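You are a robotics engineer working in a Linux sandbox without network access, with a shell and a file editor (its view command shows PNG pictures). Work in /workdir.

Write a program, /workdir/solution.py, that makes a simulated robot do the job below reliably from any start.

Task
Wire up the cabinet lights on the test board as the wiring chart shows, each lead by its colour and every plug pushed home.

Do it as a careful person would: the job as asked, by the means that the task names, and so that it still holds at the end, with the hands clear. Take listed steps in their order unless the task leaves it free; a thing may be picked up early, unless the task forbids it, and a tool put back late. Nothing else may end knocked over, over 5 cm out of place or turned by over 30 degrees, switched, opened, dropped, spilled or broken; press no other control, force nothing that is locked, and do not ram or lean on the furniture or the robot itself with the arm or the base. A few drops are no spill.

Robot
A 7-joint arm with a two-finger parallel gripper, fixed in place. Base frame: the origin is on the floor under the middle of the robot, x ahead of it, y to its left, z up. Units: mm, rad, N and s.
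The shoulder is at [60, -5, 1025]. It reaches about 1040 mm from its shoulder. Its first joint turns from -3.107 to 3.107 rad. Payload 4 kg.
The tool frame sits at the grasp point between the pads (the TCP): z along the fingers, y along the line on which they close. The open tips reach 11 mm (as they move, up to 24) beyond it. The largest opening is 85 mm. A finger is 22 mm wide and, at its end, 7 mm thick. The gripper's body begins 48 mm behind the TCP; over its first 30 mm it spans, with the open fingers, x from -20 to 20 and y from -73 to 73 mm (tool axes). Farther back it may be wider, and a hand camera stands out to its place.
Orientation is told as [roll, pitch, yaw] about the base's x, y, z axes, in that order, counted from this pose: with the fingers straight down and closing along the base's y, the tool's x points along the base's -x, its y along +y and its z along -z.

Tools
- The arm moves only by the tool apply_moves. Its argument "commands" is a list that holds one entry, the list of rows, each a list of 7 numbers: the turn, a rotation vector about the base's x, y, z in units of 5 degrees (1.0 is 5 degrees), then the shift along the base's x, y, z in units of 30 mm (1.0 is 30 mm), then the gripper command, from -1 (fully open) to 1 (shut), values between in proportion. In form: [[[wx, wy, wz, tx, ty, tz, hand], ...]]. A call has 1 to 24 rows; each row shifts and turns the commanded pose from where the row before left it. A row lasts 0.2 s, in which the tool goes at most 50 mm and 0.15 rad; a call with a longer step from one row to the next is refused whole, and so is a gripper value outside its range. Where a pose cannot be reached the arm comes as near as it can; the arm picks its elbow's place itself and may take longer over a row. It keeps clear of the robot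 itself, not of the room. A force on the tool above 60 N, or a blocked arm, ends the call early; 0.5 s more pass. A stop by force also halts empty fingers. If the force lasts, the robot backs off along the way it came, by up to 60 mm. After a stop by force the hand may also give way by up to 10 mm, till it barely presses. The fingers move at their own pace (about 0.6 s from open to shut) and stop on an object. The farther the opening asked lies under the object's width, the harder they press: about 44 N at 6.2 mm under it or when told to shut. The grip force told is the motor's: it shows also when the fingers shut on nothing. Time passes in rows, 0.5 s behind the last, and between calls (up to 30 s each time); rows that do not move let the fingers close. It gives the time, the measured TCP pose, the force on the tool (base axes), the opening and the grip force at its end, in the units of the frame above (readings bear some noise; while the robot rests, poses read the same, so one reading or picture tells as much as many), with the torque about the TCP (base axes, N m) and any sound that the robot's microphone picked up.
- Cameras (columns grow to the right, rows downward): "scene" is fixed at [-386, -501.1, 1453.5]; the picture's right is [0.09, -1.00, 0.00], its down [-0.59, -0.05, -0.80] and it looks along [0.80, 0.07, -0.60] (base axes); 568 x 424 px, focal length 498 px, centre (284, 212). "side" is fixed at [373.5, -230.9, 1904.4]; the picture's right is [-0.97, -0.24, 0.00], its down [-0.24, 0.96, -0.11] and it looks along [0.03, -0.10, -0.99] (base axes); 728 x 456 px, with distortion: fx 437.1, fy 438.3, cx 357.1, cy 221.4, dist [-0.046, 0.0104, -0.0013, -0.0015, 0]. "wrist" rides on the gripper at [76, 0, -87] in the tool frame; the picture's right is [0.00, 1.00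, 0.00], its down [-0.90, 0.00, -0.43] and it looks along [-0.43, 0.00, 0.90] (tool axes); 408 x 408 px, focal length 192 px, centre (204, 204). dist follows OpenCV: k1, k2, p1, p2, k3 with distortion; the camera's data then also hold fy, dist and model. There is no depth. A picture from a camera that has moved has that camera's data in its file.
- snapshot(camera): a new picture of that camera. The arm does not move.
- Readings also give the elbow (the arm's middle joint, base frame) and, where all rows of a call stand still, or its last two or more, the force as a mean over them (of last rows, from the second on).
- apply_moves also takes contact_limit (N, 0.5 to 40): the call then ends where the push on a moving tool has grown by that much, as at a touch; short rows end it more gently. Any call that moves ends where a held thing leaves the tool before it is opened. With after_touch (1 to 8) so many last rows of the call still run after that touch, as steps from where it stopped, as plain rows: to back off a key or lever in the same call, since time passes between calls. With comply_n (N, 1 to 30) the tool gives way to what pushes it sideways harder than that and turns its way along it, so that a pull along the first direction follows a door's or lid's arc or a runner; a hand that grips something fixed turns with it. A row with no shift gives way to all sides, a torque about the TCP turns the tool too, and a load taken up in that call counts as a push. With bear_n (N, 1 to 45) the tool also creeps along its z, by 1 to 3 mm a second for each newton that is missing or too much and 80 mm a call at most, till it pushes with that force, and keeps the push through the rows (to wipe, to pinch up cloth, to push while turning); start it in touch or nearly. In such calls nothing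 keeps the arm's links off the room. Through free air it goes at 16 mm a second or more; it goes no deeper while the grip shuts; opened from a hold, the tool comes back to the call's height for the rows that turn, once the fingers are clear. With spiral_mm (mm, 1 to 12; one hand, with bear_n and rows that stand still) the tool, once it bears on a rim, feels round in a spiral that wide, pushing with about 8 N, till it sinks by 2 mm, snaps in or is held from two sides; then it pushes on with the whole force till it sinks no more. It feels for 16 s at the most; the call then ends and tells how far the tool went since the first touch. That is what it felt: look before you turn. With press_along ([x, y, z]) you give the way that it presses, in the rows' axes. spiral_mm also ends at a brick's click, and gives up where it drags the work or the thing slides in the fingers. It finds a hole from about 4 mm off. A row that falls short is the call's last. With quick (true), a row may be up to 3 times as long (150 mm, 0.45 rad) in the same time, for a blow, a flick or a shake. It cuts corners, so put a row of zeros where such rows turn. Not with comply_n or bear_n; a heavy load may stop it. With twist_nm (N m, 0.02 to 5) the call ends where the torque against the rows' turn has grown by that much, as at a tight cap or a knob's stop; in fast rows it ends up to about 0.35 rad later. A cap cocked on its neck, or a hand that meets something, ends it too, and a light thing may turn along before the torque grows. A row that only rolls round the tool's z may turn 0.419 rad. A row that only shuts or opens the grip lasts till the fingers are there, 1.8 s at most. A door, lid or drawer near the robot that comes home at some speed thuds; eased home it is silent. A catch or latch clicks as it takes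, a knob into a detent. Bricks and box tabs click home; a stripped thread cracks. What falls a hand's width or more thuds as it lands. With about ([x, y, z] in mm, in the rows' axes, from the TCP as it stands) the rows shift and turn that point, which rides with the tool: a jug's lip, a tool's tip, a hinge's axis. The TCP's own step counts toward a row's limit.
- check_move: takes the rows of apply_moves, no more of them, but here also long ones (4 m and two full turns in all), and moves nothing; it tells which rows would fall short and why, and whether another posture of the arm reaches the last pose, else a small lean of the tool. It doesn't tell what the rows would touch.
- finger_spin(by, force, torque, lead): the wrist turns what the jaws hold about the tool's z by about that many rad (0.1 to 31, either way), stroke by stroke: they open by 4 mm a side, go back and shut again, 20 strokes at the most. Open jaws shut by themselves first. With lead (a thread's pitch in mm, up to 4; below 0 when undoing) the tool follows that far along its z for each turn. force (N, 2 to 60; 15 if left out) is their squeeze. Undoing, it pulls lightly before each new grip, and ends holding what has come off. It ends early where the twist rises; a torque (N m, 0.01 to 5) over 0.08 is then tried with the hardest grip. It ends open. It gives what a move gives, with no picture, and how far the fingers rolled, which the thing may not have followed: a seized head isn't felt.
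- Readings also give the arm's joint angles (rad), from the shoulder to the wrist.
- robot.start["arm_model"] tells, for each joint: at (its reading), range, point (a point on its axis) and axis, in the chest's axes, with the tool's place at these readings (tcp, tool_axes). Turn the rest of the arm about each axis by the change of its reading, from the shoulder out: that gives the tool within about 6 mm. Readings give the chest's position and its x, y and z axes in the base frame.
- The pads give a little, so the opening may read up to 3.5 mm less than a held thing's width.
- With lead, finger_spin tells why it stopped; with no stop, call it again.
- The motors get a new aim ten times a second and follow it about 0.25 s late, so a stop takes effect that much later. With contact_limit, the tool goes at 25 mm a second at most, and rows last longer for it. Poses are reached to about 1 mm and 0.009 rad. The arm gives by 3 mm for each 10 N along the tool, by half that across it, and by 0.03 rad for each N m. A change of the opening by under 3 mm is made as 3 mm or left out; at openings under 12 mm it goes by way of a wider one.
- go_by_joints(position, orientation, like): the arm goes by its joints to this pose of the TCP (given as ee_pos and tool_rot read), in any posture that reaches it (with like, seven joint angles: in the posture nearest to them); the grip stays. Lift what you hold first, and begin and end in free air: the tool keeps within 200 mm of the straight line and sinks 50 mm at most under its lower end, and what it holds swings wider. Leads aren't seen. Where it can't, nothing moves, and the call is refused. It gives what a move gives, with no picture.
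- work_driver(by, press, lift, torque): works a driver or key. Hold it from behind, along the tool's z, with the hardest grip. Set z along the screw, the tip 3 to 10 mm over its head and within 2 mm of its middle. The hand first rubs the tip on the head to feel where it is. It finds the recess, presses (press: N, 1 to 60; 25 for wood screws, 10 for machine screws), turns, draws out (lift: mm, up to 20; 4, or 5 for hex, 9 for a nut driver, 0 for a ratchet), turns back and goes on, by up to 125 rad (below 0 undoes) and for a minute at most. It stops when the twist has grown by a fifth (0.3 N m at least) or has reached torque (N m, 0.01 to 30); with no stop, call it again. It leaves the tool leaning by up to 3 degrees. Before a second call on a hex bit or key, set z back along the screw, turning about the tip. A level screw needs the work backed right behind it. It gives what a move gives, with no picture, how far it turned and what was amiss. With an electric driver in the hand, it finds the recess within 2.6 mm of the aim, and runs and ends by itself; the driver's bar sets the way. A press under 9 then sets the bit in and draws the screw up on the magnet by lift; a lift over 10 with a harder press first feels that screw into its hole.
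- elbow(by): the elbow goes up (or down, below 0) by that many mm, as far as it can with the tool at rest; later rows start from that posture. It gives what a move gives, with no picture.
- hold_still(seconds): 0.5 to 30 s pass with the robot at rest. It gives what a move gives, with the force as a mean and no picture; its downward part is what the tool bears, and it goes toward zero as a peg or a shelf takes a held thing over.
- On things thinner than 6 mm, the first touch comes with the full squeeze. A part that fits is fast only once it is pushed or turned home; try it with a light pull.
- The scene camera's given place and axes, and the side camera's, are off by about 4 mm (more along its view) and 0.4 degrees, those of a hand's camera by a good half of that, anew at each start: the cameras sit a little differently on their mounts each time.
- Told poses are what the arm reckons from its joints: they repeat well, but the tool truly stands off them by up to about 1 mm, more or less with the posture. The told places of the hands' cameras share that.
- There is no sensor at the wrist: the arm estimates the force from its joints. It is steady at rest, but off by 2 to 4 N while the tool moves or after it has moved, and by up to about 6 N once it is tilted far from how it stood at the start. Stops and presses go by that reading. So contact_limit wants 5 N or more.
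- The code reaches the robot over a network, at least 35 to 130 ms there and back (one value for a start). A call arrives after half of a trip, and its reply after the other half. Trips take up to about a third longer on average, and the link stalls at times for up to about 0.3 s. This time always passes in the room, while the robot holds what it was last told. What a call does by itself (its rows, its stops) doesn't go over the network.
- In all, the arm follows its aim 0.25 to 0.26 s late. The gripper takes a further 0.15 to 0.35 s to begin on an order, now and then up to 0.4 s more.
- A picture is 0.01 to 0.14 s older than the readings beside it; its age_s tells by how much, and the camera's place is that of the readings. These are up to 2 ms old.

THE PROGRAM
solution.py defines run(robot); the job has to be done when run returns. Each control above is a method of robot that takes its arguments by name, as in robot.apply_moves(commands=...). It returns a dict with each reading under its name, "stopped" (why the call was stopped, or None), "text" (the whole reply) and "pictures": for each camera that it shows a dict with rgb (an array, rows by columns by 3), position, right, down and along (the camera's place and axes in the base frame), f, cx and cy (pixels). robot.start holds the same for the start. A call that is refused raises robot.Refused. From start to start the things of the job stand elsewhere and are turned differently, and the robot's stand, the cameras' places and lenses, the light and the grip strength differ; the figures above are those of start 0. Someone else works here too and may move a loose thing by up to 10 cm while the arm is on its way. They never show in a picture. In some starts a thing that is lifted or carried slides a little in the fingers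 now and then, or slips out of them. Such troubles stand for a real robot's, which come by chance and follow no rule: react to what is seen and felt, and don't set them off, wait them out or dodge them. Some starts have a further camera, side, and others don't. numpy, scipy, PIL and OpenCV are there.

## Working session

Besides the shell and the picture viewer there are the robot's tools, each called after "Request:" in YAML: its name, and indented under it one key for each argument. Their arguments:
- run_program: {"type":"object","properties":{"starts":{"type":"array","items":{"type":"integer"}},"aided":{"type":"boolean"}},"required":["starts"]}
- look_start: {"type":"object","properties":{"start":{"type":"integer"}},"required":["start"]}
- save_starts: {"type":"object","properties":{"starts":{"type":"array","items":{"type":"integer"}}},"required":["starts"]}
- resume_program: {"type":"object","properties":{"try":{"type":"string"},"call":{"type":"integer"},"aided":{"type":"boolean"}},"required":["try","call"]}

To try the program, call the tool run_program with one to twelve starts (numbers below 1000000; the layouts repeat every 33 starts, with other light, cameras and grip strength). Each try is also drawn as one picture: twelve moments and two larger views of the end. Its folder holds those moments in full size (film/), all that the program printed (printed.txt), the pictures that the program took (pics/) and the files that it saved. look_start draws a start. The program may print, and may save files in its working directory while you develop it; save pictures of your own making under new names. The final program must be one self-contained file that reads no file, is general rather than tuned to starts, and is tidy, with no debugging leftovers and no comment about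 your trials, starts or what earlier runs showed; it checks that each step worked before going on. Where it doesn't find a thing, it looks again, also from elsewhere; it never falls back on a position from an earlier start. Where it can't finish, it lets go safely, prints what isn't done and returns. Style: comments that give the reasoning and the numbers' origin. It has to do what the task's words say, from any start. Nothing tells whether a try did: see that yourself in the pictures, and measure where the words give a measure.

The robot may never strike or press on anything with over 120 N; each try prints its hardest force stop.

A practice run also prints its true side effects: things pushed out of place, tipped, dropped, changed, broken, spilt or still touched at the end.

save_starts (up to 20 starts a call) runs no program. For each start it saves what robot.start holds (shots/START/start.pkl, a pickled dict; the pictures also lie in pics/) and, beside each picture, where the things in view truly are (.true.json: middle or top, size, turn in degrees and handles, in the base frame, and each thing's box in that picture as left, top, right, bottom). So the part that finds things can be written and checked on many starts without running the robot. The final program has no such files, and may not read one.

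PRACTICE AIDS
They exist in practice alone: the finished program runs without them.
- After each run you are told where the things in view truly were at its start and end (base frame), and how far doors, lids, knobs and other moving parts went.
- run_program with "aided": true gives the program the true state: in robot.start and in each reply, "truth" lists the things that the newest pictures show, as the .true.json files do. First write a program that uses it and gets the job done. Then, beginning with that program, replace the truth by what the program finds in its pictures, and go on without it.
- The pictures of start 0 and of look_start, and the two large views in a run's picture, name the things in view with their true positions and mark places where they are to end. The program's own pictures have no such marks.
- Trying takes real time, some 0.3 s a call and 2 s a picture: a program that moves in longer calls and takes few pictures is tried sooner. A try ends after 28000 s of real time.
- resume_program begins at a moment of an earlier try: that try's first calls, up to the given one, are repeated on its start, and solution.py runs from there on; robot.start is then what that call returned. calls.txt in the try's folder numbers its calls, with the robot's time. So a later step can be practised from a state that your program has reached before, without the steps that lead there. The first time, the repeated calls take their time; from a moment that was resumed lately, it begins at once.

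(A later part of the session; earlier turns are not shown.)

```bash
cd /workdir && cat src/f_arm.py src/g_job.py
```

```text
# ---------------------------------------------------------------------------------------------
# The arm
# ---------------------------------------------------------------------------------------------

FINGERS_DOWN = np.diag([-1.0, 1.0, -1.0])  # the tool's axes at roll = pitch = yaw = 0
WIDE_OPEN = 85.0


class Setback(Exception):
    """A step didn't work out."""


def tool_axes(azimuth, lean):
    """Fingers closing level and across the azimuth, leaning forward, the camera behind them."""
    return turn(azimuth * UP) @ turn([0, -lean, 0]) @ FINGERS_DOWN


class Arm:
    def __init__(self, robot):
        self.robot, self.reading = robot, robot.start
        self.opening = min(robot.start["gripper_width"], WIDE_OPEN)  # as asked, not as measured
        self.camera = (robot.start["pictures"]["wrist"]["position"] - self.tcp) @ self.axes  # in the tool frame
        self.mount = np.zeros(6)
        model = robot.start["arm_model"]
        joints = np.array(model["point"], float)
        self.shoulder = np.array([*joints[0, :2], joints[1, 2]]) + robot.start["chest position"]
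        self.hand_length = np.linalg.norm(model["tcp"] - joints[5])
        # 97 % of the full stretch keeps the elbow bent by about 0.5 rad, away from the singularity.
        self.stretch = 0.97 * (np.linalg.norm(joints[3] - joints[1]) + np.linalg.norm(joints[5] - joints[3]))

    @property
    def tcp(self):
        return np.array(self.reading["ee_pos"], float)

    @property
    def axes(self):
        return Rotation.from_euler("xyz", self.reading["tool_rot"]).as_matrix() @ FINGERS_DOWN

    @property
    def attitude(self):
        """The (azimuth, lean) that tool_axes would need to give the present axes."""
        side, fingers = self.axes[:, 1], self.axes[:, 2]
        azimuth = math.atan2(-side[0], side[1])
        return azimuth, math.atan2(fingers @ heading(azimuth), -fingers[2])

    def bearing(self, point):
        return math.atan2(point[1] - self.shoulder[1], point[0] - self.shoulder[0])

    def reaches(self, tcp, azimuth, lean):
        wrist = tcp - self.hand_length * tool_axes(azimuth, lean)[:, 2]
        return np.linalg.norm(wrist - self.shoulder) < self.stretch

    def run_rows(self, steps, **options):
        """Runs (turn, shift) steps with the present grip; tells whether they ran without a stop."""
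        grip = 1 - 2 * self.opening / WIDE_OPEN
        rows = [[*map(float, np.degrees(rotation) / 5), *map(float, shift / 30), grip] for rotation, shift in steps]
        for first in range(0, len(rows), 24):
            self.reading = self.robot.apply_moves(commands=[rows[first:first + 24]], **options)
            if self.reading["stopped"]:
                return False
        return True

    def steps_to(self, tcp, azimuth, lean, stride):
        from_azimuth, from_lean = self.attitude
        # The wrist's roll ends half a turn from pointing outward, so it never turns through that.
        from_bearing, to_bearing = self.bearing(self.tcp), self.bearing(tcp)
        swing = (wrapped(azimuth - to_bearing) + wrapped(to_bearing - from_bearing)
                 - wrapped(from_azimuth - from_bearing))
        shift = tcp - self.tcp
        count = math.ceil(max(np.linalg.norm(shift) / stride, math.hypot(swing, lean - from_lean) / 0.11, 1))
        poses = [self.axes] + [tool_axes(from_azimuth + swing * t, from_lean + (lean - from_lean) * t)
                               for t in np.arange(1, count + 1) / count]
        return [(Rotation.from_matrix(b @ a.T).as_rotvec(), shift / count) for a, b in zip(poses, poses[1:])]

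    def move(self, tcp, azimuth=None, lean=None, stride=36, within=3.0, **options):
        """Goes straight to a pose and trims it to within so many mm; tells whether it got there."""
        if azimuth is None:
            azimuth, lean = self.attitude
        for _ in range(3):
            if not self.run_rows(self.steps_to(tcp, azimuth, lean, stride), **options):
                return False
            miss = np.linalg.norm(tcp - self.tcp)
            # Free air reads up to 6 N; more means that something is in the way, and trimming would press on it.
            if miss < within or np.linalg.norm(self.reading["contact_force"]) > 9:
                break
        return miss < within + 2

    def travel(self, tcp, azimuth=None, lean=None, **options):
        """A move that has to get there."""
        if not self.move(tcp, azimuth, lean, **options):
            raise Setback("the hand didn't get where it should")

    def set_opening(self, opening):
        self.opening = opening
        self.run_rows([(np.zeros(3), np.zeros(3))] * 4)  # up to 0.75 s till the fingers start, 0.6 s to go

    def holds_plug(self):
        """The pads may read up to 3.5 mm under the body's 12; a sleeve or cord reads 8 or less."""
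        return self.opening == 0 and 9 < self.reading["gripper_width"] < 14.5

    def turn_wrist_over(self, bearing, height):
        """Takes the posture in which the wrist's roll is mid-range with the camera behind the fingers."""
        self.move(np.array([*self.tcp[:2], height]))
        place = np.array([*(self.shoulder + 400 * heading(bearing))[:2], height])
        first = 1 if self.reading["joint angles"][2] > 0 else -1
        for side in (first, -first):
            # That posture for this place, from the arm's model, with the elbow out to either side.
            posture = [bearing + 0.67 * side, 0.3, 0.9 * side, 1.5, 2.9 * side, -1.45, 0.25 * side]
            try:
                self.reading = self.robot.go_by_joints(position=place.tolist(), orientation=[0.0, 0.0, bearing],
                                                       like=posture)
                return
            except self.robot.Refused:
                continue
        raise Setback("the wrist can't be turned over")

    def look(self):
        """A picture from the hand. It's up to 0.14 s older than its pose, so the arm has to be at rest."""
        for _ in range(4):
            view = View(self.robot.snapshot(camera="wrist")["pictures"]["wrist"], self.mount)
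            if np.linalg.norm(view.told_eye - self.tcp - self.axes @ self.camera) < 1.2:
                break
            self.reading = self.robot.hold_still(seconds=0.5)
        view.mask_gripper(self.tcp, self.axes, self.reading["gripper_width"])
        return view


# ---------------------------------------------------------------------------------------------
# The job
# ---------------------------------------------------------------------------------------------

WIRING = ("black", "black", "red", "red", "blue", "yellow", "yellow", "blue")

GRIP_OPENING = 28.0  # 8 mm to spare each side of a plug, yet it fits between plugs 38 mm apart
TRAVEL_Z = 95.0  # TCP over the board: the tips pass 30 mm over the devices
CARRY_Z = 52.0  # a carried plug's middle: the tips pass just over the devices, the cord stays slack
LEAD_LENGTH = 340.0
LANE_V = -70.0  # plugs are carried along here, 27 mm of air between barrel and devices
MOST_LEAN = math.radians(36)  # beyond it the camera comes down on the board
HOME = np.array([0.0, -PLUG_HALF_LENGTH, 0.0])  # a seated plug's middle, from its socket's mouth


def grip_offset(azimuth, lean):
    """From a lying plug's middle to the TCP that grips it.

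    The shut tips reach 23.5 mm beyond the TCP and are 22 mm wide. Their lowest corner stays 1.5 mm
    over the board and their foremost 4 mm behind the body's front, clear of the socket's face.
    """
    sin, cos = math.sin(lean), math.cos(lean)
    return (heading(azimuth) * (PLUG_HALF_LENGTH - 4 - 23.5 * sin - 11 * cos)
            + UP * (1.5 - PLUG_HALF_WIDTH + 23.5 * cos + 11 * abs(sin)))


class Job:
    def __init__(self, robot):
        self.robot, self.arm = robot, Arm(robot)
        self.board = None
        self.wiring = WIRING
        self.seated = set()
        self.loose = {colour: [] for colour in COLOURS}  # where the loose plugs were last seen

    @property
    def forward(self):
        return self.board.yaw + math.pi / 2

    @property
    def empty(self):
        return [k for k in range(len(SOCKETS)) if k not in self.seated]

    # ----- Getting about and looking -----

    def fly(self, tcp, azimuth, lean, **options):
        """Takes the empty hand to a pose by way of the travel height."""
        level = self.board.origin[2] + TRAVEL_Z
        if self.arm.tcp[2] < level - 10:
            self.arm.travel(np.array([*self.arm.tcp[:2], level]))
        if tcp[2] < level - 10:
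            self.arm.travel(np.array([*tcp[:2], level]), azimuth, lean)
        self.arm.travel(tcp, azimuth, lean, **options)

    def view_of(self, point, distance, azimuth, least_lean=0.0, slant=0.3):
        """A picture of a point, leaning as far as the reach needs.

        slant is the sight line's angle to the fingers; 0.3 puts the point just clear of their tips.
        """
        sight = self.arm.camera + distance * np.array([-math.sin(slant), 0, math.cos(slant)])
        for lean in np.arange(least_lean, math.radians(60), 0.02):
            tcp = point - tool_axes(azimuth, lean) @ sight
            if self.arm.reaches(tcp, azimuth, lean):
                self.fly(tcp, azimuth, lean)
                return self.arm.look()
        raise Setback("a place to look at is out of reach")

    def overview(self, u, v=20.0):
        """From 270 mm a picture takes in the board's width and 280 mm to either side."""
        return self.view_of(self.board.to_base([u, v, 0]), 270, self.forward)

    def find_board(self):
        """Finds the board roughly, with the fixed camera; failing that the hand looks round too."""
        heights = np.arange(560.0, 1001.0, 20)  # from a low table to a high bench
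        safe_height = self.arm.shoulder[2] + 55  # the tips pass over a chart standing on the table
        self.board, score = search_board([View(self.robot.start["pictures"]["scene"])], heights)
        views = []
        for bearing in (0.0, -0.8, 0.8, -1.5, 1.5):
            if score > 0.7:  # the board scores 0.8 and more, other woodwork under 0.6
                break
            self.arm.turn_wrist_over(bearing, safe_height)
            views.append(self.arm.look())
            scene = View(self.robot.snapshot(camera="scene")["pictures"]["scene"])
            self.board, score = search_board(views + [scene], heights)
        if score <= 0.7:
            raise Setback("the test board isn't to be seen")
        self.arm.turn_wrist_over(self.arm.bearing(self.board.origin), safe_height)

    def survey(self):
        """Measures the board and the camera's mounting together, and notes where the plugs lie."""
        self.arm.set_opening(WIDE_OPEN)
        for _ in range(3):
            wide = [self.overview(u) for u in (-330, 330)]
            self.board, _ = search_board(wide, self.board.origin[2] + np.arange(-40, 41, 10))
            self.board = fit_board(wide, self.board, [15, 15, 15, 0.03])[0]
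            # The mounting's error tells from the board's only when the hand is turned and leant.
            close = [self.view_of(self.board.to_base([u, -20, 20]), 170, self.forward + swing, lean)
                     for u, swing, lean in ((170, 0.0, 0.5), (70, 0.7, 0.2), (0, -0.7, 0.2), (-130, 0.0, 0.2))]
            self.board, mount, fitting, mouths = fit_board(wide + close, self.board, [15, 15, 15, 0.03],
                                                           self.empty, self.arm.mount)
            if fitting > 0.6 and mouths >= len(self.empty):
                self.arm.mount = mount
                for colour in COLOURS:
                    self.loose[colour] = [plug for view, u in zip(wide, (-330, 330))
                                          for plug in self.loose_plugs(view, colour, self.board.to_base([u, 0, 0]))]
                return
        raise Setback("the board doesn't show clearly enough to be measured")

    def follow_board(self, view):
        """The board is loose and may have slid: draws it onto the view. Gives the sockets seen."""
        board, _, fitting, mouths = fit_board([view], self.board, [1.5, 1.5, 0.05, 0.002], self.empty, reaches=(6, 4, 3))
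        if fitting < 0.4:
            raise BoardMoved("the board isn't where it was")
        self.board = board

    def loose_plugs(self, view, colour, around, radius=260):
        """The plugs of a colour that the view shows near a point, but for those in sockets."""
        homes = self.board.to_base(SOCKETS[sorted(self.seated)] + HOME) - view.eye
        return [plug for plug in find_plugs(view, self.board, colour, around, radius)
                if (np.linalg.norm(np.cross(homes, view.rays(view.project(plug.middle))), axis=1) > 14).all()]

    # ----- Finding and taking a plug -----

    def awkwardness(self, plug):
        """Ranks plugs: on the board before off it, clear before doubtful, near the sockets first."""
        u, _, z = self.board.from_base(plug.middle)
        return abs(u) + 500 * (z < 0) + 1000 * max(0.75 - plug.match, 0)

    def search_plug(self, colour, near_u):
        """Looks over the board, from near_u outward, till a loose plug of this colour shows."""
        places = [(u, v) for v in (0, -110) for u in sorted((-420, -210, 0, 210, 420), key=lambda u: abs(u - near_u))]
        doubtful = []
        for u, v in [(near_u, -20)] + places:
            doubtful += self.loose_plugs(self.overview(u, v), colour, self.board.to_base([u, v, 0]))
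            sure = [plug for plug in doubtful if plug.match > 0.7 and self.board.from_base(plug.middle)[2] > 0]
            if sure:
                return sure
        return doubtful

    def grip_lean(self, plug, azimuth):
        """The least lean with which the arm reaches the plug and can lift it."""
        for lean in np.arange(0, MOST_LEAN, 0.01):
            if self.arm.reaches(plug.middle + grip_offset(azimuth, lean) + 60 * UP, azimuth, lean):
                return lean
        raise Setback("the plug is out of reach")

    def measure_plug(self, colour, plug):
        """Looks at the plug from one side and then from just above its grip; ends there."""
        self.arm.opening = GRIP_OPENING
        sights = []
        for aside, above in ((45, 72), (0, 42)):
            lean = self.grip_lean(plug, plug.azimuth)
            side = heading(plug.azimuth + math.pi / 2)
            side *= np.sign(side @ (self.arm.shoulder - plug.middle))
            place = plug.middle + grip_offset(plug.azimuth, lean) + aside * side + above * UP
            (self.arm.travel if sights else self.fly)(place, plug.azimuth, lean)
            view = self.arm.look()
            if not sights:
                self.follow_board(view)
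            nearby = [seen for seen in self.loose_plugs(view, colour, plug.middle, 80)
                      if np.linalg.norm(seen.middle - plug.middle) < (20 if sights else 45)]
            if not nearby:
                raise Setback("the plug isn't where it was")
            plug = min(nearby, key=lambda seen: np.linalg.norm(seen.middle - plug.middle))
            sights.append((view, *view.likeness(colour, self.board)))
        both = fit_plug(sights, colour, plug)
        if both.match < 0.6:
            raise Setback("the two views of the plug don't agree")
        # Lying flat fixes height and dip better than the views do, unless they clearly say otherwise.
        return both if both.middle[2] - plug.middle[2] > 2.5 or abs(both.dip) > 0.15 else plug

    def has_room(self, tcp, azimuth, lean, opening):
        """Whether the hand can come down to this pose past the board, the devices and seated plugs."""
        gap = opening / 2
        outline = np.array([(x, y * side, z) for side in (1, -1) for x, y, z in
                            [(x, y, z) for x in (-11, -4, 4, 11) for y in (gap, gap + 9) for z in (23, 4, -15)]  # finger
                            + [(x, gap + y, -22) for x in (-11, 11) for y in (15, 30)]  # its knuckle
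                            + [(x, y, -72) for x in (60, 95) for y in (0, 25)]])  # the camera
        points = self.board.from_base(tcp + outline @ tool_axes(azimuth, lean).T)[:, None]
        plugs = [SOCKETS[k] + [[-6, -36, -6], [6, 0, 6]] for k in self.seated]
        blocks = np.array([*BLOCKS, *plugs])
        beside = ((points[..., :2] < blocks[:, 0, :2] - 2) | (points[..., :2] > blocks[:, 1, :2] + 2)).any(2)
        return (beside | (points[..., 2] > blocks[:, 1, 2])).all()

    def grip(self, plug):
        """Grips the plug from above; gives its middle in the tool frame and the lean that holds it level."""
        least = self.grip_lean(plug, plug.azimuth)
        # 18 mm still leaves 3 mm each side of a plug that is known to about 1.
        choices = [(opening, lean) for lean in np.arange(least, MOST_LEAN, 0.15) for opening in (GRIP_OPENING, 22, 18)
                   if self.has_room(plug.middle + grip_offset(plug.azimuth, lean), plug.azimuth, lean, opening)]
        if not choices:
            raise Setback("there is no room for the fingers beside the plug")
        opening, lean = choices[0]
        place = plug.middle + grip_offset(plug.azimuth, lean)
        if opening != self.arm.opening:
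            self.arm.set_opening(opening)
        self.arm.travel(place + 42 * UP, plug.azimuth, lean, within=0.8)
        self.arm.move(place, plug.azimuth, lean, stride=5, within=1.5, contact_limit=7)
        if np.linalg.norm(self.arm.tcp - place) > 3.5:
            raise Setback("the fingers met something beside the plug")
        self.arm.set_opening(0)
        if not self.arm.holds_plug():
            raise Setback("the fingers missed the plug")
        middle = (plug.middle - self.arm.tcp) @ self.arm.axes
        middle[1] = 0  # the pads centre it and square it up
        return middle, lean - plug.dip

    # ----- Plugging in -----

    def carry(self, held, spot, azimuth=None, **options):
        """Moves the held plug, level, to a spot in the board's frame."""
        middle, lean = held
        azimuth = self.forward if azimuth is None else azimuth
        arrived = self.arm.move(self.board.to_base(spot) - tool_axes(azimuth, lean) @ middle, azimuth, lean, **options)
        if not self.arm.holds_plug():
            raise Setback("the plug slipped out of the fingers")
        return arrived

    def held_spot(self, held):
        return self.board.from_base(self.arm.tcp + self.arm.axes @ held[0])

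    def bring(self, held, k):
        """Lifts the plug and takes it round the front of the devices to socket k."""
        u, v, _ = self.held_spot(held)
        side = 1 if u > SOCKETS[k, 0] else -1
        self.carry(held, [u, v, CARRY_Z], self.arm.attitude[0], stride=20)
        if v > -20:
            self.carry(held, [u, -20, CARRY_Z], stride=30)
            self.carry(held, [u - 30 * side, LANE_V, CARRY_Z], stride=30)
            if not any(self.wiring[other] == self.wiring[k] for other in self.seated):
                # Drawn along by its own length, the lead's other plug follows out in front of the devices.
                beyond = u - LEAD_LENGTH * side
                if (SOCKETS[k, 0] - beyond) * side > 0:
                    self.carry(held, [beyond, LANE_V, CARRY_Z], stride=30)
                    side = -side
        self.carry(held, [SOCKETS[k, 0] + 55 * side, LANE_V + 13, CARRY_Z], stride=30)
        self.follow_board(self.arm.look())
        self.carry(held, [SOCKETS[k, 0], LANE_V + 13, CARRY_Z - 15], stride=20)

    def push_home(self, held, k, offset=np.zeros(3)):
        """Pushes the plug straight in; gives how far it stopped short of home.

        The catch takes about 12 N and the loose board slides from about 22 N. A stop acts some 3 N
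        late, so the first push ends at 17 N and only a second may go on to the board's limit.
        """
        home = SOCKETS[k] + HOME + offset
        for limit in (19, 24):
            self.carry(held, home + [0, 14, 0], stride=1.5, within=20, contact_limit=limit)
            short = home[1] - self.held_spot(held)[1]
            if not self.arm.reading["stopped"]:  # still pressing: ease off by the arm's give of 0.6 mm a newton
                push = -np.array(self.arm.reading["contact_force"]) @ heading(self.forward)
                self.arm.run_rows([(np.zeros(3), -0.6 * max(push - 2, 0) * heading(self.forward))])
            if not 2 < short < BARREL_LENGTH - 2.5:
                break
        return short

    def insert(self, held, k):
        """The mouth guides a barrel in from 2 mm off; where it butts, aim 2.5 mm to each side in turn."""
        for offset in np.array([(0, 0, 0), (0, 0, 2.5), (0, 0, -2.5), (2.5, 0, 0), (-2.5, 0, 0)]):
            self.carry(held, SOCKETS[k] + HOME + offset - [0, BARREL_LENGTH + 7, 0], stride=10, within=0.5)
            self.arm.look()
            if self.push_home(held, k, offset) < BARREL_LENGTH - 2.5:
                return
        raise Setback("the plug doesn't enter its socket")

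    def let_go(self):
        self.arm.set_opening(GRIP_OPENING)
        self.arm.move(np.array([*self.arm.tcp[:2], max(self.arm.tcp[2], self.board.origin[2] + TRAVEL_Z)]), stride=25)

    def gap_at(self, k):
        """How far the plug in socket k stands out from home, by a picture; None if there is none."""
        home = self.board.to_base(SOCKETS[k] + HOME)
        view = self.view_of(home, 155, self.forward, slant=-0.1)
        self.follow_board(view)
        home, colour = self.board.to_base(SOCKETS[k] + HOME), self.wiring[k]
        plug = fit_plug([(view, *view.likeness(colour, self.board))], colour, Plug(home, self.forward))
        u, v, _ = self.board.from_base(plug.middle) - SOCKETS[k] - HOME
        return -v if plug.match > 0.4 and abs(u) < 3 and abs(v) < BARREL_LENGTH else None

    def connect(self, k):
        """Gets a plug of the right colour home in socket k, going back over what doesn't work."""
        colour = self.wiring[k]
        for _ in range(8):
            try:
                known = self.loose[colour] or self.search_plug(colour, self.last_u[colour])
                self.loose[colour] = []
                if not known:
                    raise Setback("no loose plug is to be seen")
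                plug = self.measure_plug(colour, min(known, key=self.awkwardness))
                held = self.grip(plug)
                self.bring(held, k)
                self.insert(held, k)
                self.let_go()
                self.seated.add(k)
                gap = self.gap_at(k)
                if gap is not None and gap < 2.5:
                    return
                self.seated.discard(k)
                raise Setback("the plug isn't home")
            except Setback as setback:
                print(f"{colour} plug, {SOCKET_NAMES[k]}: {setback}")
                self.let_go()

    def work(self):
        self.find_board()
        self.survey()
        self.last_u = {colour: np.mean([self.board.from_base(plug.middle)[0] for plug in plugs] or [0])
                       for colour, plugs in self.loose.items()}
        # Inner leads first, as they lie in the outer ones' way; each to its farther socket first,
        # which draws its other plug out in front of the devices without crossing the cord.
        for colour in sorted(COLOURS, key=lambda name: (self.last_u[name] < 0, abs(self.last_u[name]))):
            sockets = [k for k in self.empty if self.wiring[k] == colour]
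            for k in sorted(sockets, key=lambda k: -abs(SOCKETS[k, 0] - self.last_u[colour])):
                self.connect(k)
                self.last_u[colour] = (self.last_u[colour] + SOCKETS[k, 0]) / 2


class BoardMoved(Setback):
    """The board is no longer where it was measured."""


def run(robot):
    job = Job(robot)
    try:
        job.work()
    except Setback as setback:
        print("Stopped:", setback)
    for k in job.empty:
        print(f"Not done: the {job.wiring[k]} plug in {SOCKET_NAMES[k]}")
```

```bash
cd /workdir && cat src/z_dev.py build.sh lg.sh dv.py data.py show.py; ls runs runs/012_start20 | head -80; nproc
```

```text
# ======== dev wrapper (not in the final file) ========
import pickle, time
_run = run
LOG = open('log.txt', 'w')
def log(*a):
    print(*a, file=LOG); LOG.flush()
class Spy:
    def __init__(s, r): s.r = r; s.start = r.start; s.Refused = r.Refused; s.truth = {}; s.n = 0; s.calls = 0; s.note(r.start); s.last = r.start
    def note(s, rep):
        if rep.get('truth'): s.now = rep['truth']
    def __getattr__(s, name):
        f = getattr(s.r, name)
        def g(**k):
            s.calls += 1
            rep = f(**k); s.note(rep); s.last = rep if 'ee_pos' in rep else s.last
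            if name == 'snapshot':
                s.n += 1
                pic = dict(rep['pictures'][k['camera']]); pic.update(ee_pos=s.last['ee_pos'], tool_rot=s.last['tool_rot'], w=s.last['gripper_width'], truth=rep.get('truth'), tag=TAG[-1],
                    board=None if JOB[0].board is None else JOB[0].board.pose, mount=JOB[0].arm.mount, seated=sorted(JOB[0].seated))
                pickle.dump(pic, open('%03d_%s.pkl' % (s.n, TAG[-1]), 'wb'))
                log('  [%d] pic %d %s' % (s.calls, s.n, TAG[-1]))
            else:
                b = JOB[0].board
                log('  [%d] %s t%.1f' % (s.calls, name[:5], rep['clock']), np.round(b.from_base(rep['ee_pos']) if b else rep['ee_pos'], 1), 'F', np.round(np.array(rep['contact_force']) @ (b.axes if b else np.eye(3)), 1), 'w', rep['gripper_width'], 'q', np.round(rep['joint angles'], 1), (rep['stopped'] or '')[:70])
            return rep
        return g
TAG = ['-']; JOB = [None]; SPY = [None]
def truth_of(p):
    T = [t for t in getattr(SPY[0], 'now', []) if 'plug' in t['name']]
    return min(T, key=lambda t: np.linalg.norm(np.array(t['centre']) - p)) if T else None
def fmt(x):
    b = JOB[0].board
    if isinstance(x, Plug):
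        s = 'Plug(%s az%.0f dip%.0f m%.2f)' % (b.from_base(x.middle).round(1), math.degrees(wrapped(x.azimuth - JOB[0].forward)), math.degrees(x.dip), x.match)
        t = truth_of(x.middle)
        if t: s += ' err%s %.0f tilt%s' % (((x.middle - t['centre']) @ x.axes).round(1), math.degrees(wrapped(x.azimuth - math.radians(t['yaw'] + 90))), t['tilt'])
        return s
    if isinstance(x, (list, tuple)): return '(' + ', '.join(map(fmt, x)) + ')'
    if isinstance(x, View): return 'view'
    if isinstance(x, Board): return 'Board%s' % np.r_[x.pose[:3], math.degrees(x.yaw)].round(2)
    if isinstance(x, (float, np.ndarray, np.floating)): return str(np.round(x, 2 if np.abs(x).max(initial=0) > .05 else 4))
    return str(x)
def trace(owner, name, tag=True):
    f = getattr(owner, name) if owner else globals()[name]
    def g(*a, **k):
        if tag: TAG.append(name)
        try:
            r = f(*a, **k); log(name, fmt(a[1:]) if owner and name in('connect','search_plug','grip','gap_at') else '', '->', fmt(r)); return r
        except Exception as e:
            log(name, fmt(a[1:]) if owner else '', 'RAISED', repr(e)); raise
        finally:
            if tag: TAG.pop()
    if owner: setattr(owner, name, g)
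    else: globals()[name] = g
for _n in 'find_board survey read_wiring search_plug measure_plug grip bring insert push_home gap_at connect recover lay_down fetch reseat check_grip relocate'.split():
    if hasattr(Job, _n): trace(Job, _n)
trace(Job, 'loose_plugs', False); trace(None, 'fit_board', False); trace(None, 'search_board', False)
_fp = fit_plug
def fit_plug(sights, *a, **k):
    r = _fp(sights, *a, **k)
    if len(sights) > 1 or TAG[-1] == 'gap_at': log('fit_plug', fmt(r))
    return r
_init = Job.__init__
def _i(s, r): JOB[0] = s; _init(s, r)
Job.__init__ = _i
_look = Arm.look
def _l(s):
    v = _look(s)
    if s.opening == 0:
        t = truth_of(s.tcp)
        if t: log('   TRUE in hand', ((np.array(t['centre']) - s.tcp) @ s.axes).round(1), 'board', JOB[0].board.from_base(t['centre']).round(1), 'tilt', t['tilt'], 'yaw', round(math.degrees(wrapped(math.radians(t['yaw'] + 90) - s.attitude[0]))))
    return v
Arm.look = _l
def run(robot):
    SPY[0] = Spy(robot); t = time.time()
    _run(SPY[0])
    print('sim', SPY[0].last['clock'], 'calls', SPY[0].calls, 'pics', SPY[0].n, 'real', round(time.time() - t))
#!/bin/bash
cd /workdir; cat src/[a-y]_*.py > sol.py
if [ "$1" = dev ]; then cat sol.py src/z_dev.py > solution.py; fi
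if [ "$1" = final ]; then cp sol.py solution.py; fi
#!/bin/bash
grep -E "^(search_plug|push_home|gap_at|connect|grip|measure_plug|bring|insert|lay_down|tow|fetch|relocate|check_grip|read_wiring)" runs/$1/log.txt | sed -E 's/ RAISED (Setback|BoardMoved)/ !/; s/ dip-?0 / /g; s/ tilt90//g; s/ +/ /g; s/Plug\(//g' | grep -vE "^(bring|insert|measure_plug) .*->" | cut -c1-${2:-130} | awk '!s[substr($0,1,22)]++ || /^push|^gap/'
from sol import *
import pickle,glob,time
from mont import mont
from data import start
R0=np.diag([-1.,1.,-1.])
def load(f,mount=np.zeros(6)):
    p=pickle.load(open(f,'rb')); V=View(p,mount); V.pic=p
    if p['rgb'].shape[1]==408: V.mask_gripper(np.array(p['ee_pos']),Rotation.from_euler('xyz',p['tool_rot']).as_matrix()@R0,p['w'])
    return V
def draw(V,B,scale=2,reach=3):
    im=V.rgb[...,::-1].copy(); im[V.clear==0]=im[V.clear==0]*.6+[60,30,0]
    im=cv2.resize(im.astype(np.uint8),None,fx=scale,fy=scale,interpolation=cv2.INTER_CUBIC)
    if B is None: return im
    rows,n=find_edges(V,B,reach); m=misses(V,B,rows)
    for r,e in zip(rows,m):
        cv2.circle(im,tuple(((r[3:5]+.5)*scale).astype(int)),2,(0,255,0) if abs(e)<1 else (0,255,255) if abs(e)<2 else (0,0,255),-1)
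    for r in find_sockets(V,B,range(8),4): cv2.circle(im,tuple(((r[3:5]+.5)*scale).astype(int)),8,(255,0,255),1)
    return im
def drawplug(im,V,p,scale,col=(0,255,0)):
    for part in PLUG_PARTS:
        c=(V.project(part@p.axes.T+p.middle)+.5)*scale
        cv2.polylines(im,[cv2.convexHull(c.astype(np.int32))],True,col,1)
    cv2.putText(im,'%.2f'%p.match,tuple(((V.project(p.middle)+[10,0])*scale).astype(int)),0,.6,col,2)
import pickle,json,glob,math,numpy as np,cv2
def start(s):
    st=pickle.load(open(f'shots/{s}/start.pkl','rb')); th={}
    for c in st['pictures']:
        for x in json.load(open(f'shots/{s}/pics/000_{c}.true.json'))['things']: th[(x['name'],tuple(x['centre']))]=x
    P={}
    for t in th.values():
        if 'plug' in t['name']: P.setdefault(t['name'].split()[0],[]).append(np.array(t['centre']))
    L=np.mean(P['black']+P['red'],0); Rr=np.mean(P['blue']+P['yellow'],0)
    u=(Rr-L)/np.linalg.norm(Rr-L); v=np.array([-u[1],u[0],0]); C=(L+Rr)/2-72*v; C[2]=761
    return st,np.r_[C,math.atan2(u[1],u[0])],P
import sys,glob
from mont import *
def show(files,cols=4,out='v/a.png',crop=None,scale=1):
    ims=[]
    for f in files:
        p=pickle.load(open(f,'rb')); im=p['rgb'][...,::-1].copy()
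        if crop and im.shape[1]==408: im=im[crop[1]:crop[3],crop[0]:crop[2]]
        if im.shape[1]>408: im=cv2.resize(im,None,fx=408/im.shape[1],fy=408/im.shape[1],interpolation=cv2.INTER_AREA)
        im=cv2.resize(im,None,fx=scale,fy=scale,interpolation=cv2.INTER_CUBIC)
        cv2.putText(im,f.split('/')[-1][:-4],(5,20),0,0.6,(0,255,255),2); ims.append(im)
    cv2.imwrite(out,mont(ims,cols))
runs:
003_start13
004_start13
005_start13
006_start13
006_start14
006_start3
006_start4
007_start13
008_start13
009_start13
009_start18
010_start18
011_start18
012_start12
012_start20
012_start21
012_start22
012_start23
012_start31

runs/012_start20:
001_survey.pkl
002_survey.pkl
003_survey.pkl
004_survey.pkl
005_survey.pkl
006_survey.pkl
007_measure_plug.pkl
008_measure_plug.pkl
009_bring.pkl
010_insert.pkl
011_gap_at.pkl
012_search_plug.pkl
013_measure_plug.pkl
014_measure_plug.pkl
015_bring.pkl
016_insert.pkl
017_gap_at.pkl
018_measure_plug.pkl
019_measure_plug.pkl
020_bring.pkl
021_insert.pkl
022_gap_at.pkl
023_search_plug.pkl
024_measure_plug.pkl
025_measure_plug.pkl
026_bring.pkl
027_insert.pkl
028_gap_at.pkl
029_measure_plug.pkl
030_measure_plug.pkl
031_bring.pkl
032_insert.pkl
033_gap_at.pkl
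034_search_plug.pkl
035_measure_plug.pkl
036_measure_plug.pkl
037_bring.pkl
038_insert.pkl
039_gap_at.pkl
040_measure_plug.pkl
041_measure_plug.pkl
042_bring.pkl
043_insert.pkl
044_gap_at.pkl
045_search_plug.pkl
046_measure_plug.pkl
047_measure_plug.pkl
048_bring.pkl
049_insert.pkl
050_gap_at.pkl
calls.txt
film
film.png
log.txt
pics
printed.txt
solution.py
2
```

View /workdir/runs/012_start20/film.png

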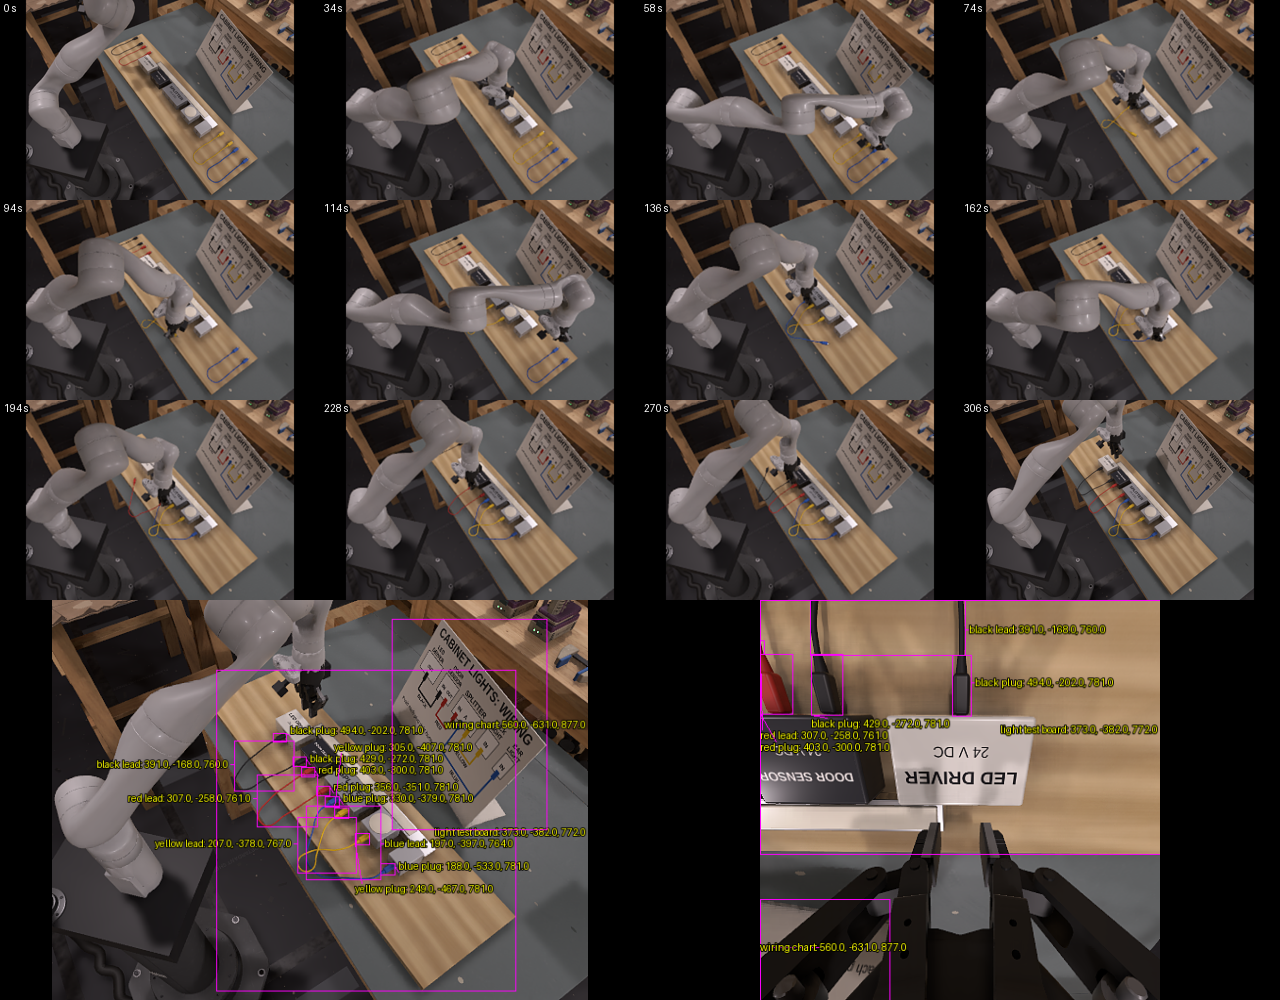

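```bash
cd /workdir && sed -n 1,90p runs/012_start20/log.txt | cut -c1-200; cat runs/012_start20/printed.txt | tail -20
```

```text
search_board  -> (Board[ 360.  -380.   760.  -132.5], 0.91)
  [1] apply t3.1 [-306.8 -150.   319.7] F [ 0.4 -0.   1.7] w 85.1 q [ 2.1 -0.8  1.4  1.5  0.8  1.7  2.5] 
  [3] go_by t18.5 [-13.7 -83.  320.4] F [-3.   0.3 -1.3] w 85.1 q [-1.5  0.3 -0.9  1.5 -2.9 -1.4 -0.2] 
find_board  -> None
  [4] apply t19.9 [-13.9 -83.  320.5] F [-2.9  0.5 -1.2] w 85.1 q [-1.5  0.3 -0.9  1.5 -2.9 -1.4 -0.2] 
  [5] apply t22.6 [-329.1   15.8  169.2] F [0.  0.6 0.2] w 85.1 q [-0.6  0.8 -0.7  1.2 -2.6 -1.3 -0.8] 
  [6] pic 1 survey
  [7] apply t27.8 [329.7  17.2 173.6] F [-0.8  0.2 -1.6] w 85.1 q [-1.7  1.  -0.7  0.8 -2.5 -1.5  0.4] 
  [8] pic 2 survey
search_board  -> (Board[ 380.  -390.   750.  -132.5], 0.77)
fit_board  -> (Board[ 377.05 -384.21  757.61 -132.66], [], 0.9, 0)
  [9] apply t31.7 [170.2 -34.   97. ] F [-1.5 -0.  -0.5] w 85.1 q [-2.   0.7 -0.9  2.  -2.2 -0.3 -0.2] 
  [10] pic 3 survey
  [11] apply t33.7 [ 64.3 -12.7  99. ] F [-0.4 -0.5 -1.2] w 85.1 q [-1.8  0.9 -1.1  1.7 -2.3 -1.   0.3] 
  [12] pic 4 survey
  [13] apply t37.0 [  6.5 -13.1  99.2] F [-0.6 -0.2 -0.5] w 85.1 q [-1.2  0.6 -0.6  1.8 -2.4 -0.8 -1.2] 
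  [14] pic 5 survey
  [15] apply t39.0 [-130.5   -9.8   99. ] F [-0.7 -0.9 -1.9] w 85.1 q [-1.1  0.7 -0.8  1.8 -2.3 -0.8 -0.9] 
  [16] pic 6 survey
fit_board  -> (Board[ 371.79 -381.08  759.09 -132.61], [-0.07 -4.67 -2.9  -0.   -0.   -0.  ], 0.85, 17)
loose_plugs  -> (Plug([-387.1   70.9    6. ] az0 dip0 m0.76) err[-3.3  0.8 -1.9] 1 tilt90, Plug([-583.1  -55.1  -15. ] az11 dip0 m0.74) err[-99.6 162.2 -22.9] 11 tilt90, Plug([-441.9 -180.6  -15. ] az
loose_plugs  -> ()
loose_plugs  -> (Plug([-353.1   70.7    6. ] az0 dip0 m0.75) err[-3.6  0.7 -1.9] 1 tilt90, Plug([-297.    70.2    6. ] az-0 dip0 m0.70) err[-3.9  0.5 -1.9] 0 tilt90)
loose_plugs  -> ()
loose_plugs  -> ()
loose_plugs  -> (Plug([352.5  69.3   6. ] az-1 dip0 m0.80) err[-3.1  0.6 -1.9] -0 tilt90, Plug([297.   68.8   6. ] az-1 dip0 m0.66) err[-3.8  0.2 -1.9] -1 tilt90)
loose_plugs  -> ()
loose_plugs  -> (Plug([443.1  71.    6. ] az-2 dip0 m0.77) err[-1.9  0.6 -1.9] -1 tilt90, Plug([386.9  71.2   6. ] az-2 dip0 m0.75) err[-1.2  0.1 -1.9] -1 tilt90)
survey  -> None
  [17] apply t50.9 [307.8  67.4  98.8] F [-1.2  1.  -0.8] w 28.1 q [-1.6  1.2 -0.8  0.7 -2.4 -1.5  0.3] 
  [18] pic 7 measure_plug
fit_board  -> (Board[ 371.67 -380.65  759.08 -132.61], [], 0.93, 0)
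loose_plugs  -> (Plug([297.  70.   6.] az-0 dip0 m0.89) err[-3.   0.4 -1.9] -0 tilt90, Plug([352.6  70.3   6. ] az-0 dip0 m0.85) err[-2.4  0.8 -1.9] 0 tilt90)
  [19] apply t52.8 [352.6  68.8  66.5] F [-1.3  0.1  1.1] w 28.1 q [-1.6  1.3 -0.8  0.5 -2.4 -1.5  0.4] 
  [20] pic 8 measure_plug
loose_plugs  -> (Plug([352.8  70.6   6. ] az0 dip0 m0.90) err[-2.2  0.5 -1.9] 1 tilt90, Plug([297.2  70.2   6. ] az1 dip0 m0.81) err[-2.8  0.3 -1.9] 1 tilt90)
fit_plug Plug([353.   72.1   3.3] az-0 dip4 m0.89) err[-0.4  0.4 -4.6] 0 tilt90
measure_plug  -> Plug([352.8  70.6   6. ] az0 dip0 m0.90) err[-2.2  0.5 -1.9] 1 tilt90
  [21] apply t55.0 [352.9  68.3  67.1] F [-0.9 -0.2  0.1] w 28.1 q [-1.6  1.3 -0.8  0.5 -2.4 -1.5  0.4] 
  [22] apply t58.1 [352.4  68.1  25.3] F [-1.3  1.7  2.7] w 28.1 q [-1.6  1.3 -0.8  0.6 -2.3 -1.4  0.4] 
  [23] apply t60.1 [351.2  68.8  25.9] F [-2.8 -0.8  4.5] w 12.0 q [-1.6  1.3 -0.8  0.6 -2.3 -1.4  0.4] 
grip (Plug([352.8  70.6   6. ] az0 dip0 m0.90) err[-2.2 -0.9 -2.9] -0 tilt89) -> ([-1.86  0.   19.91], -0.0)
  [24] apply t61.3 [351.8  68.3  69.4] F [-2.1  0.9 -1.6] w 12.0 q [-1.6  1.3 -0.8  0.6 -2.4 -1.5  0.4] 
  [25] apply t62.6 [351.4 -22.6  73. ] F [-2.6  1.6 -0.5] w 12.0 q [-1.8  1.1 -0.9  1.  -2.4 -1.3  0.3] 
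  [26] apply t63.6 [321.1 -71.6  71.7] F [-0.7  0.8 -0.5] w 12.0 q [-1.9  1.  -0.9  1.3 -2.4 -1.2  0.2] 
  [27] apply t66.4 [ 12.  -71.6  70.8] F [-2.6  1.2 -0.1] w 12.0 q [-1.5  0.8 -0.9  1.9 -2.4 -0.9 -0.5] 
  [28] apply t67.3 [  8.5 -57.8  72.1] F [-0.7  0.   0.7] w 12.0 q [-1.5  0.8 -0.9  1.8 -2.4 -0.9 -0.5] 
  [29] pic 9 bring
   TRUE in hand [-4.8  0.  16.2] board [  8.4 -52.9  55.9] tilt 89 yaw 0
fit_board  -> (Board[ 371.57 -380.71  759.13 -132.6 ], [], 0.73, 4)
  [30] apply t68.7 [ 63.9 -59.   56.8] F [-2.5  0.3 -0.7] w 12.0 q [-1.6  0.8 -0.9  1.8 -2.4 -0.9 -0.4] 
bring  -> None
  [31] apply t69.8 [ 64.  -51.8  39.8] F [-1.9 -0.8  1.6] w 12.0 q [-1.5  0.8 -0.8  1.8 -2.3 -0.9 -0.4] 
  [32] pic 10 insert
   TRUE in hand [-4.2 -0.3 16.9] board [ 64.4 -47.5  22.9] tilt 89 yaw 0
  [33] apply t74.2 [ 64.3 -35.8  39.2] F [-0.8 -2.2 -0.4] w 12.0 q [-1.5  0.9 -0.8  1.7 -2.4 -0.9 -0.4] stopped in row 19: the force on the tool changed by as much as was ask
push_home  -> 1.19
insert  -> None
  [34] apply t76.0 [ 63.6 -35.5  39.9] F [-1.4  0.3 -1.1] w 28.1 q [-1.5  0.9 -0.8  1.7 -2.4 -0.9 -0.4] 
  [35] apply t77.2 [ 63.7 -35.8  95.6] F [-1.4 -0.2 -0.2] w 28.1 q [-1.6  0.8 -0.9  1.7 -2.4 -1.  -0.3] 
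  [36] apply t79.1 [64.8 58.3 87.6] F [-1.7 -0.6 -0.9] w 28.1 q [-1.4  0.9 -0.8  1.3 -2.4 -1.2 -0.2] 
  [37] pic 11 gap_at
fit_board  -> (Board[ 371.53 -382.09  759.13 -132.57], [], 0.9, 0)
fit_plug Plug([ 63.2 -34.   20. ] az-0 dip-0 m0.92) err[-1.9  0.1 -1.9] 0 tilt89
gap_at (5) -> 1.04
connect (5) -> None
  [38] apply t81.2 [194.8 -24.1 170.7] F [-2.5  1.1 -0.6] w 28.1 q [-1.7  0.8 -0.9  1.3 -2.5 -1.3  0. ] 
  [39] pic 12 search_plug
loose_plugs  -> (Plug([ 180.6 -105.1    6. ] az-66 dip0 m0.91) err[-1.6 -1.6 -1.9] -0 tilt90)
search_plug (yellow, 194.38) -> (Plug([ 180.6 -105.1    6. ] az-66 dip0 m0.91) err[-1.6 -1.6 -1.9] -0 tilt90)
  [40] apply t85.6 [ 196.5 -146.5   96.5] F [-1.3  0.7 -0.5] w 28.1 q [-1.8  0.6 -0.6  1.8 -2.7 -0.9 -0.9] 
  [41] pic 13 measure_plug
fit_board  -> (Board[ 372.56 -380.2   759.12 -132.58], [], 0.73, 1)
loose_plugs  -> (Plug([ 181.2 -104.3    6. ] az-65 dip0 m0.86) err[-2.9 -0.8 -1.9] 1 tilt90)
  [42] apply t87.8 [ 179.7 -105.4   67.5] F [-0.6  0.1  0. ] w 28.1 q [-1.7  0.7 -0.6  1.8 -2.6 -0.8 -1. ] 
  [43] pic 14 measure_plug
loose_plugs  -> (Plug([ 181.1 -104.1    6. ] az-65 dip0 m0.87) err[-2.8 -0.5 -1.9] 0 tilt90)
fit_plug Plug([ 182.8 -103.1    2.9] az-65 dip4 m0.88) err[-0.6 -0.3 -5. ] 1 tilt90
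measure_plug  -> Plug([ 181.1 -104.1    6. ] az-65 dip0 m0.87) err[-2.8 -0.5 -1.9] 0 tilt90
  [44] apply t89.2 [ 179.9 -105.4   67.5] F [-0.7  1.  -0.3] w 28.1 q [-1.7  0.7 -0.6  1.8 -2.6 -0.8 -1. ] 
  [45] apply t90.0 [ 178.8 -104.8   66.6] F [-0.5  0.4  0.8] w 28.1 q [-1.7  0.7 -0.6  1.8 -2.6 -0.8 -1. ] 
  [46] apply t92.3 [ 178.8 -104.6   25.4] F [-1.9  1.1  2.9] w 28.1 q [-1.7  0.8 -0.5  1.8 -2.6 -0.7 -1.1] 
  [47] apply t94.1 [ 178.8 -105.    26.2] F [-1.9  1.4  3.4] w 12.0 q [-1.7  0.8 -0.5  1.8 -2.6 -0.7 -1.1] 
grip (Plug([ 181.1 -104.1    6. ] az-65 dip0 m0.87) err[-2.8 -0.5 -1.9] 0 tilt90) -> ([-2.41  0.   20.19], -0.0)
  [48] apply t96.0 [ 178.2 -104.2   70.6] F [-1.4  1.4 -0.9] w 12.0 q [-1.7  0.7 -0.6  1.8 -2.6 -0.8 -1. ] 
  [49] apply t98.8 [201.5 -59.8  71.2] F [-0.6 -1.7 -0.7] w 12.0 q [-1.8  0.9 -0.9  1.6 -2.4 -1.1 -0. ] 
  [50] pic 15 bring
   TRUE in hand [-5.6 -0.3 18.3] board [201.8 -54.4  52.9] tilt 89 yaw 0
fit_board  -> (Board[ 371.92 -380.37  759.12 -132.58], [], 0.79, 1)
  [51] apply t100.1 [146.3 -59.5  57.8] F [-0.   1.1 -1.3] w 12.0 q [-1.7  0.9 -0.9  1.7 -2.4 -1.  -0.2] 
sim 305.7 calls 196 pics 50 real 582
```

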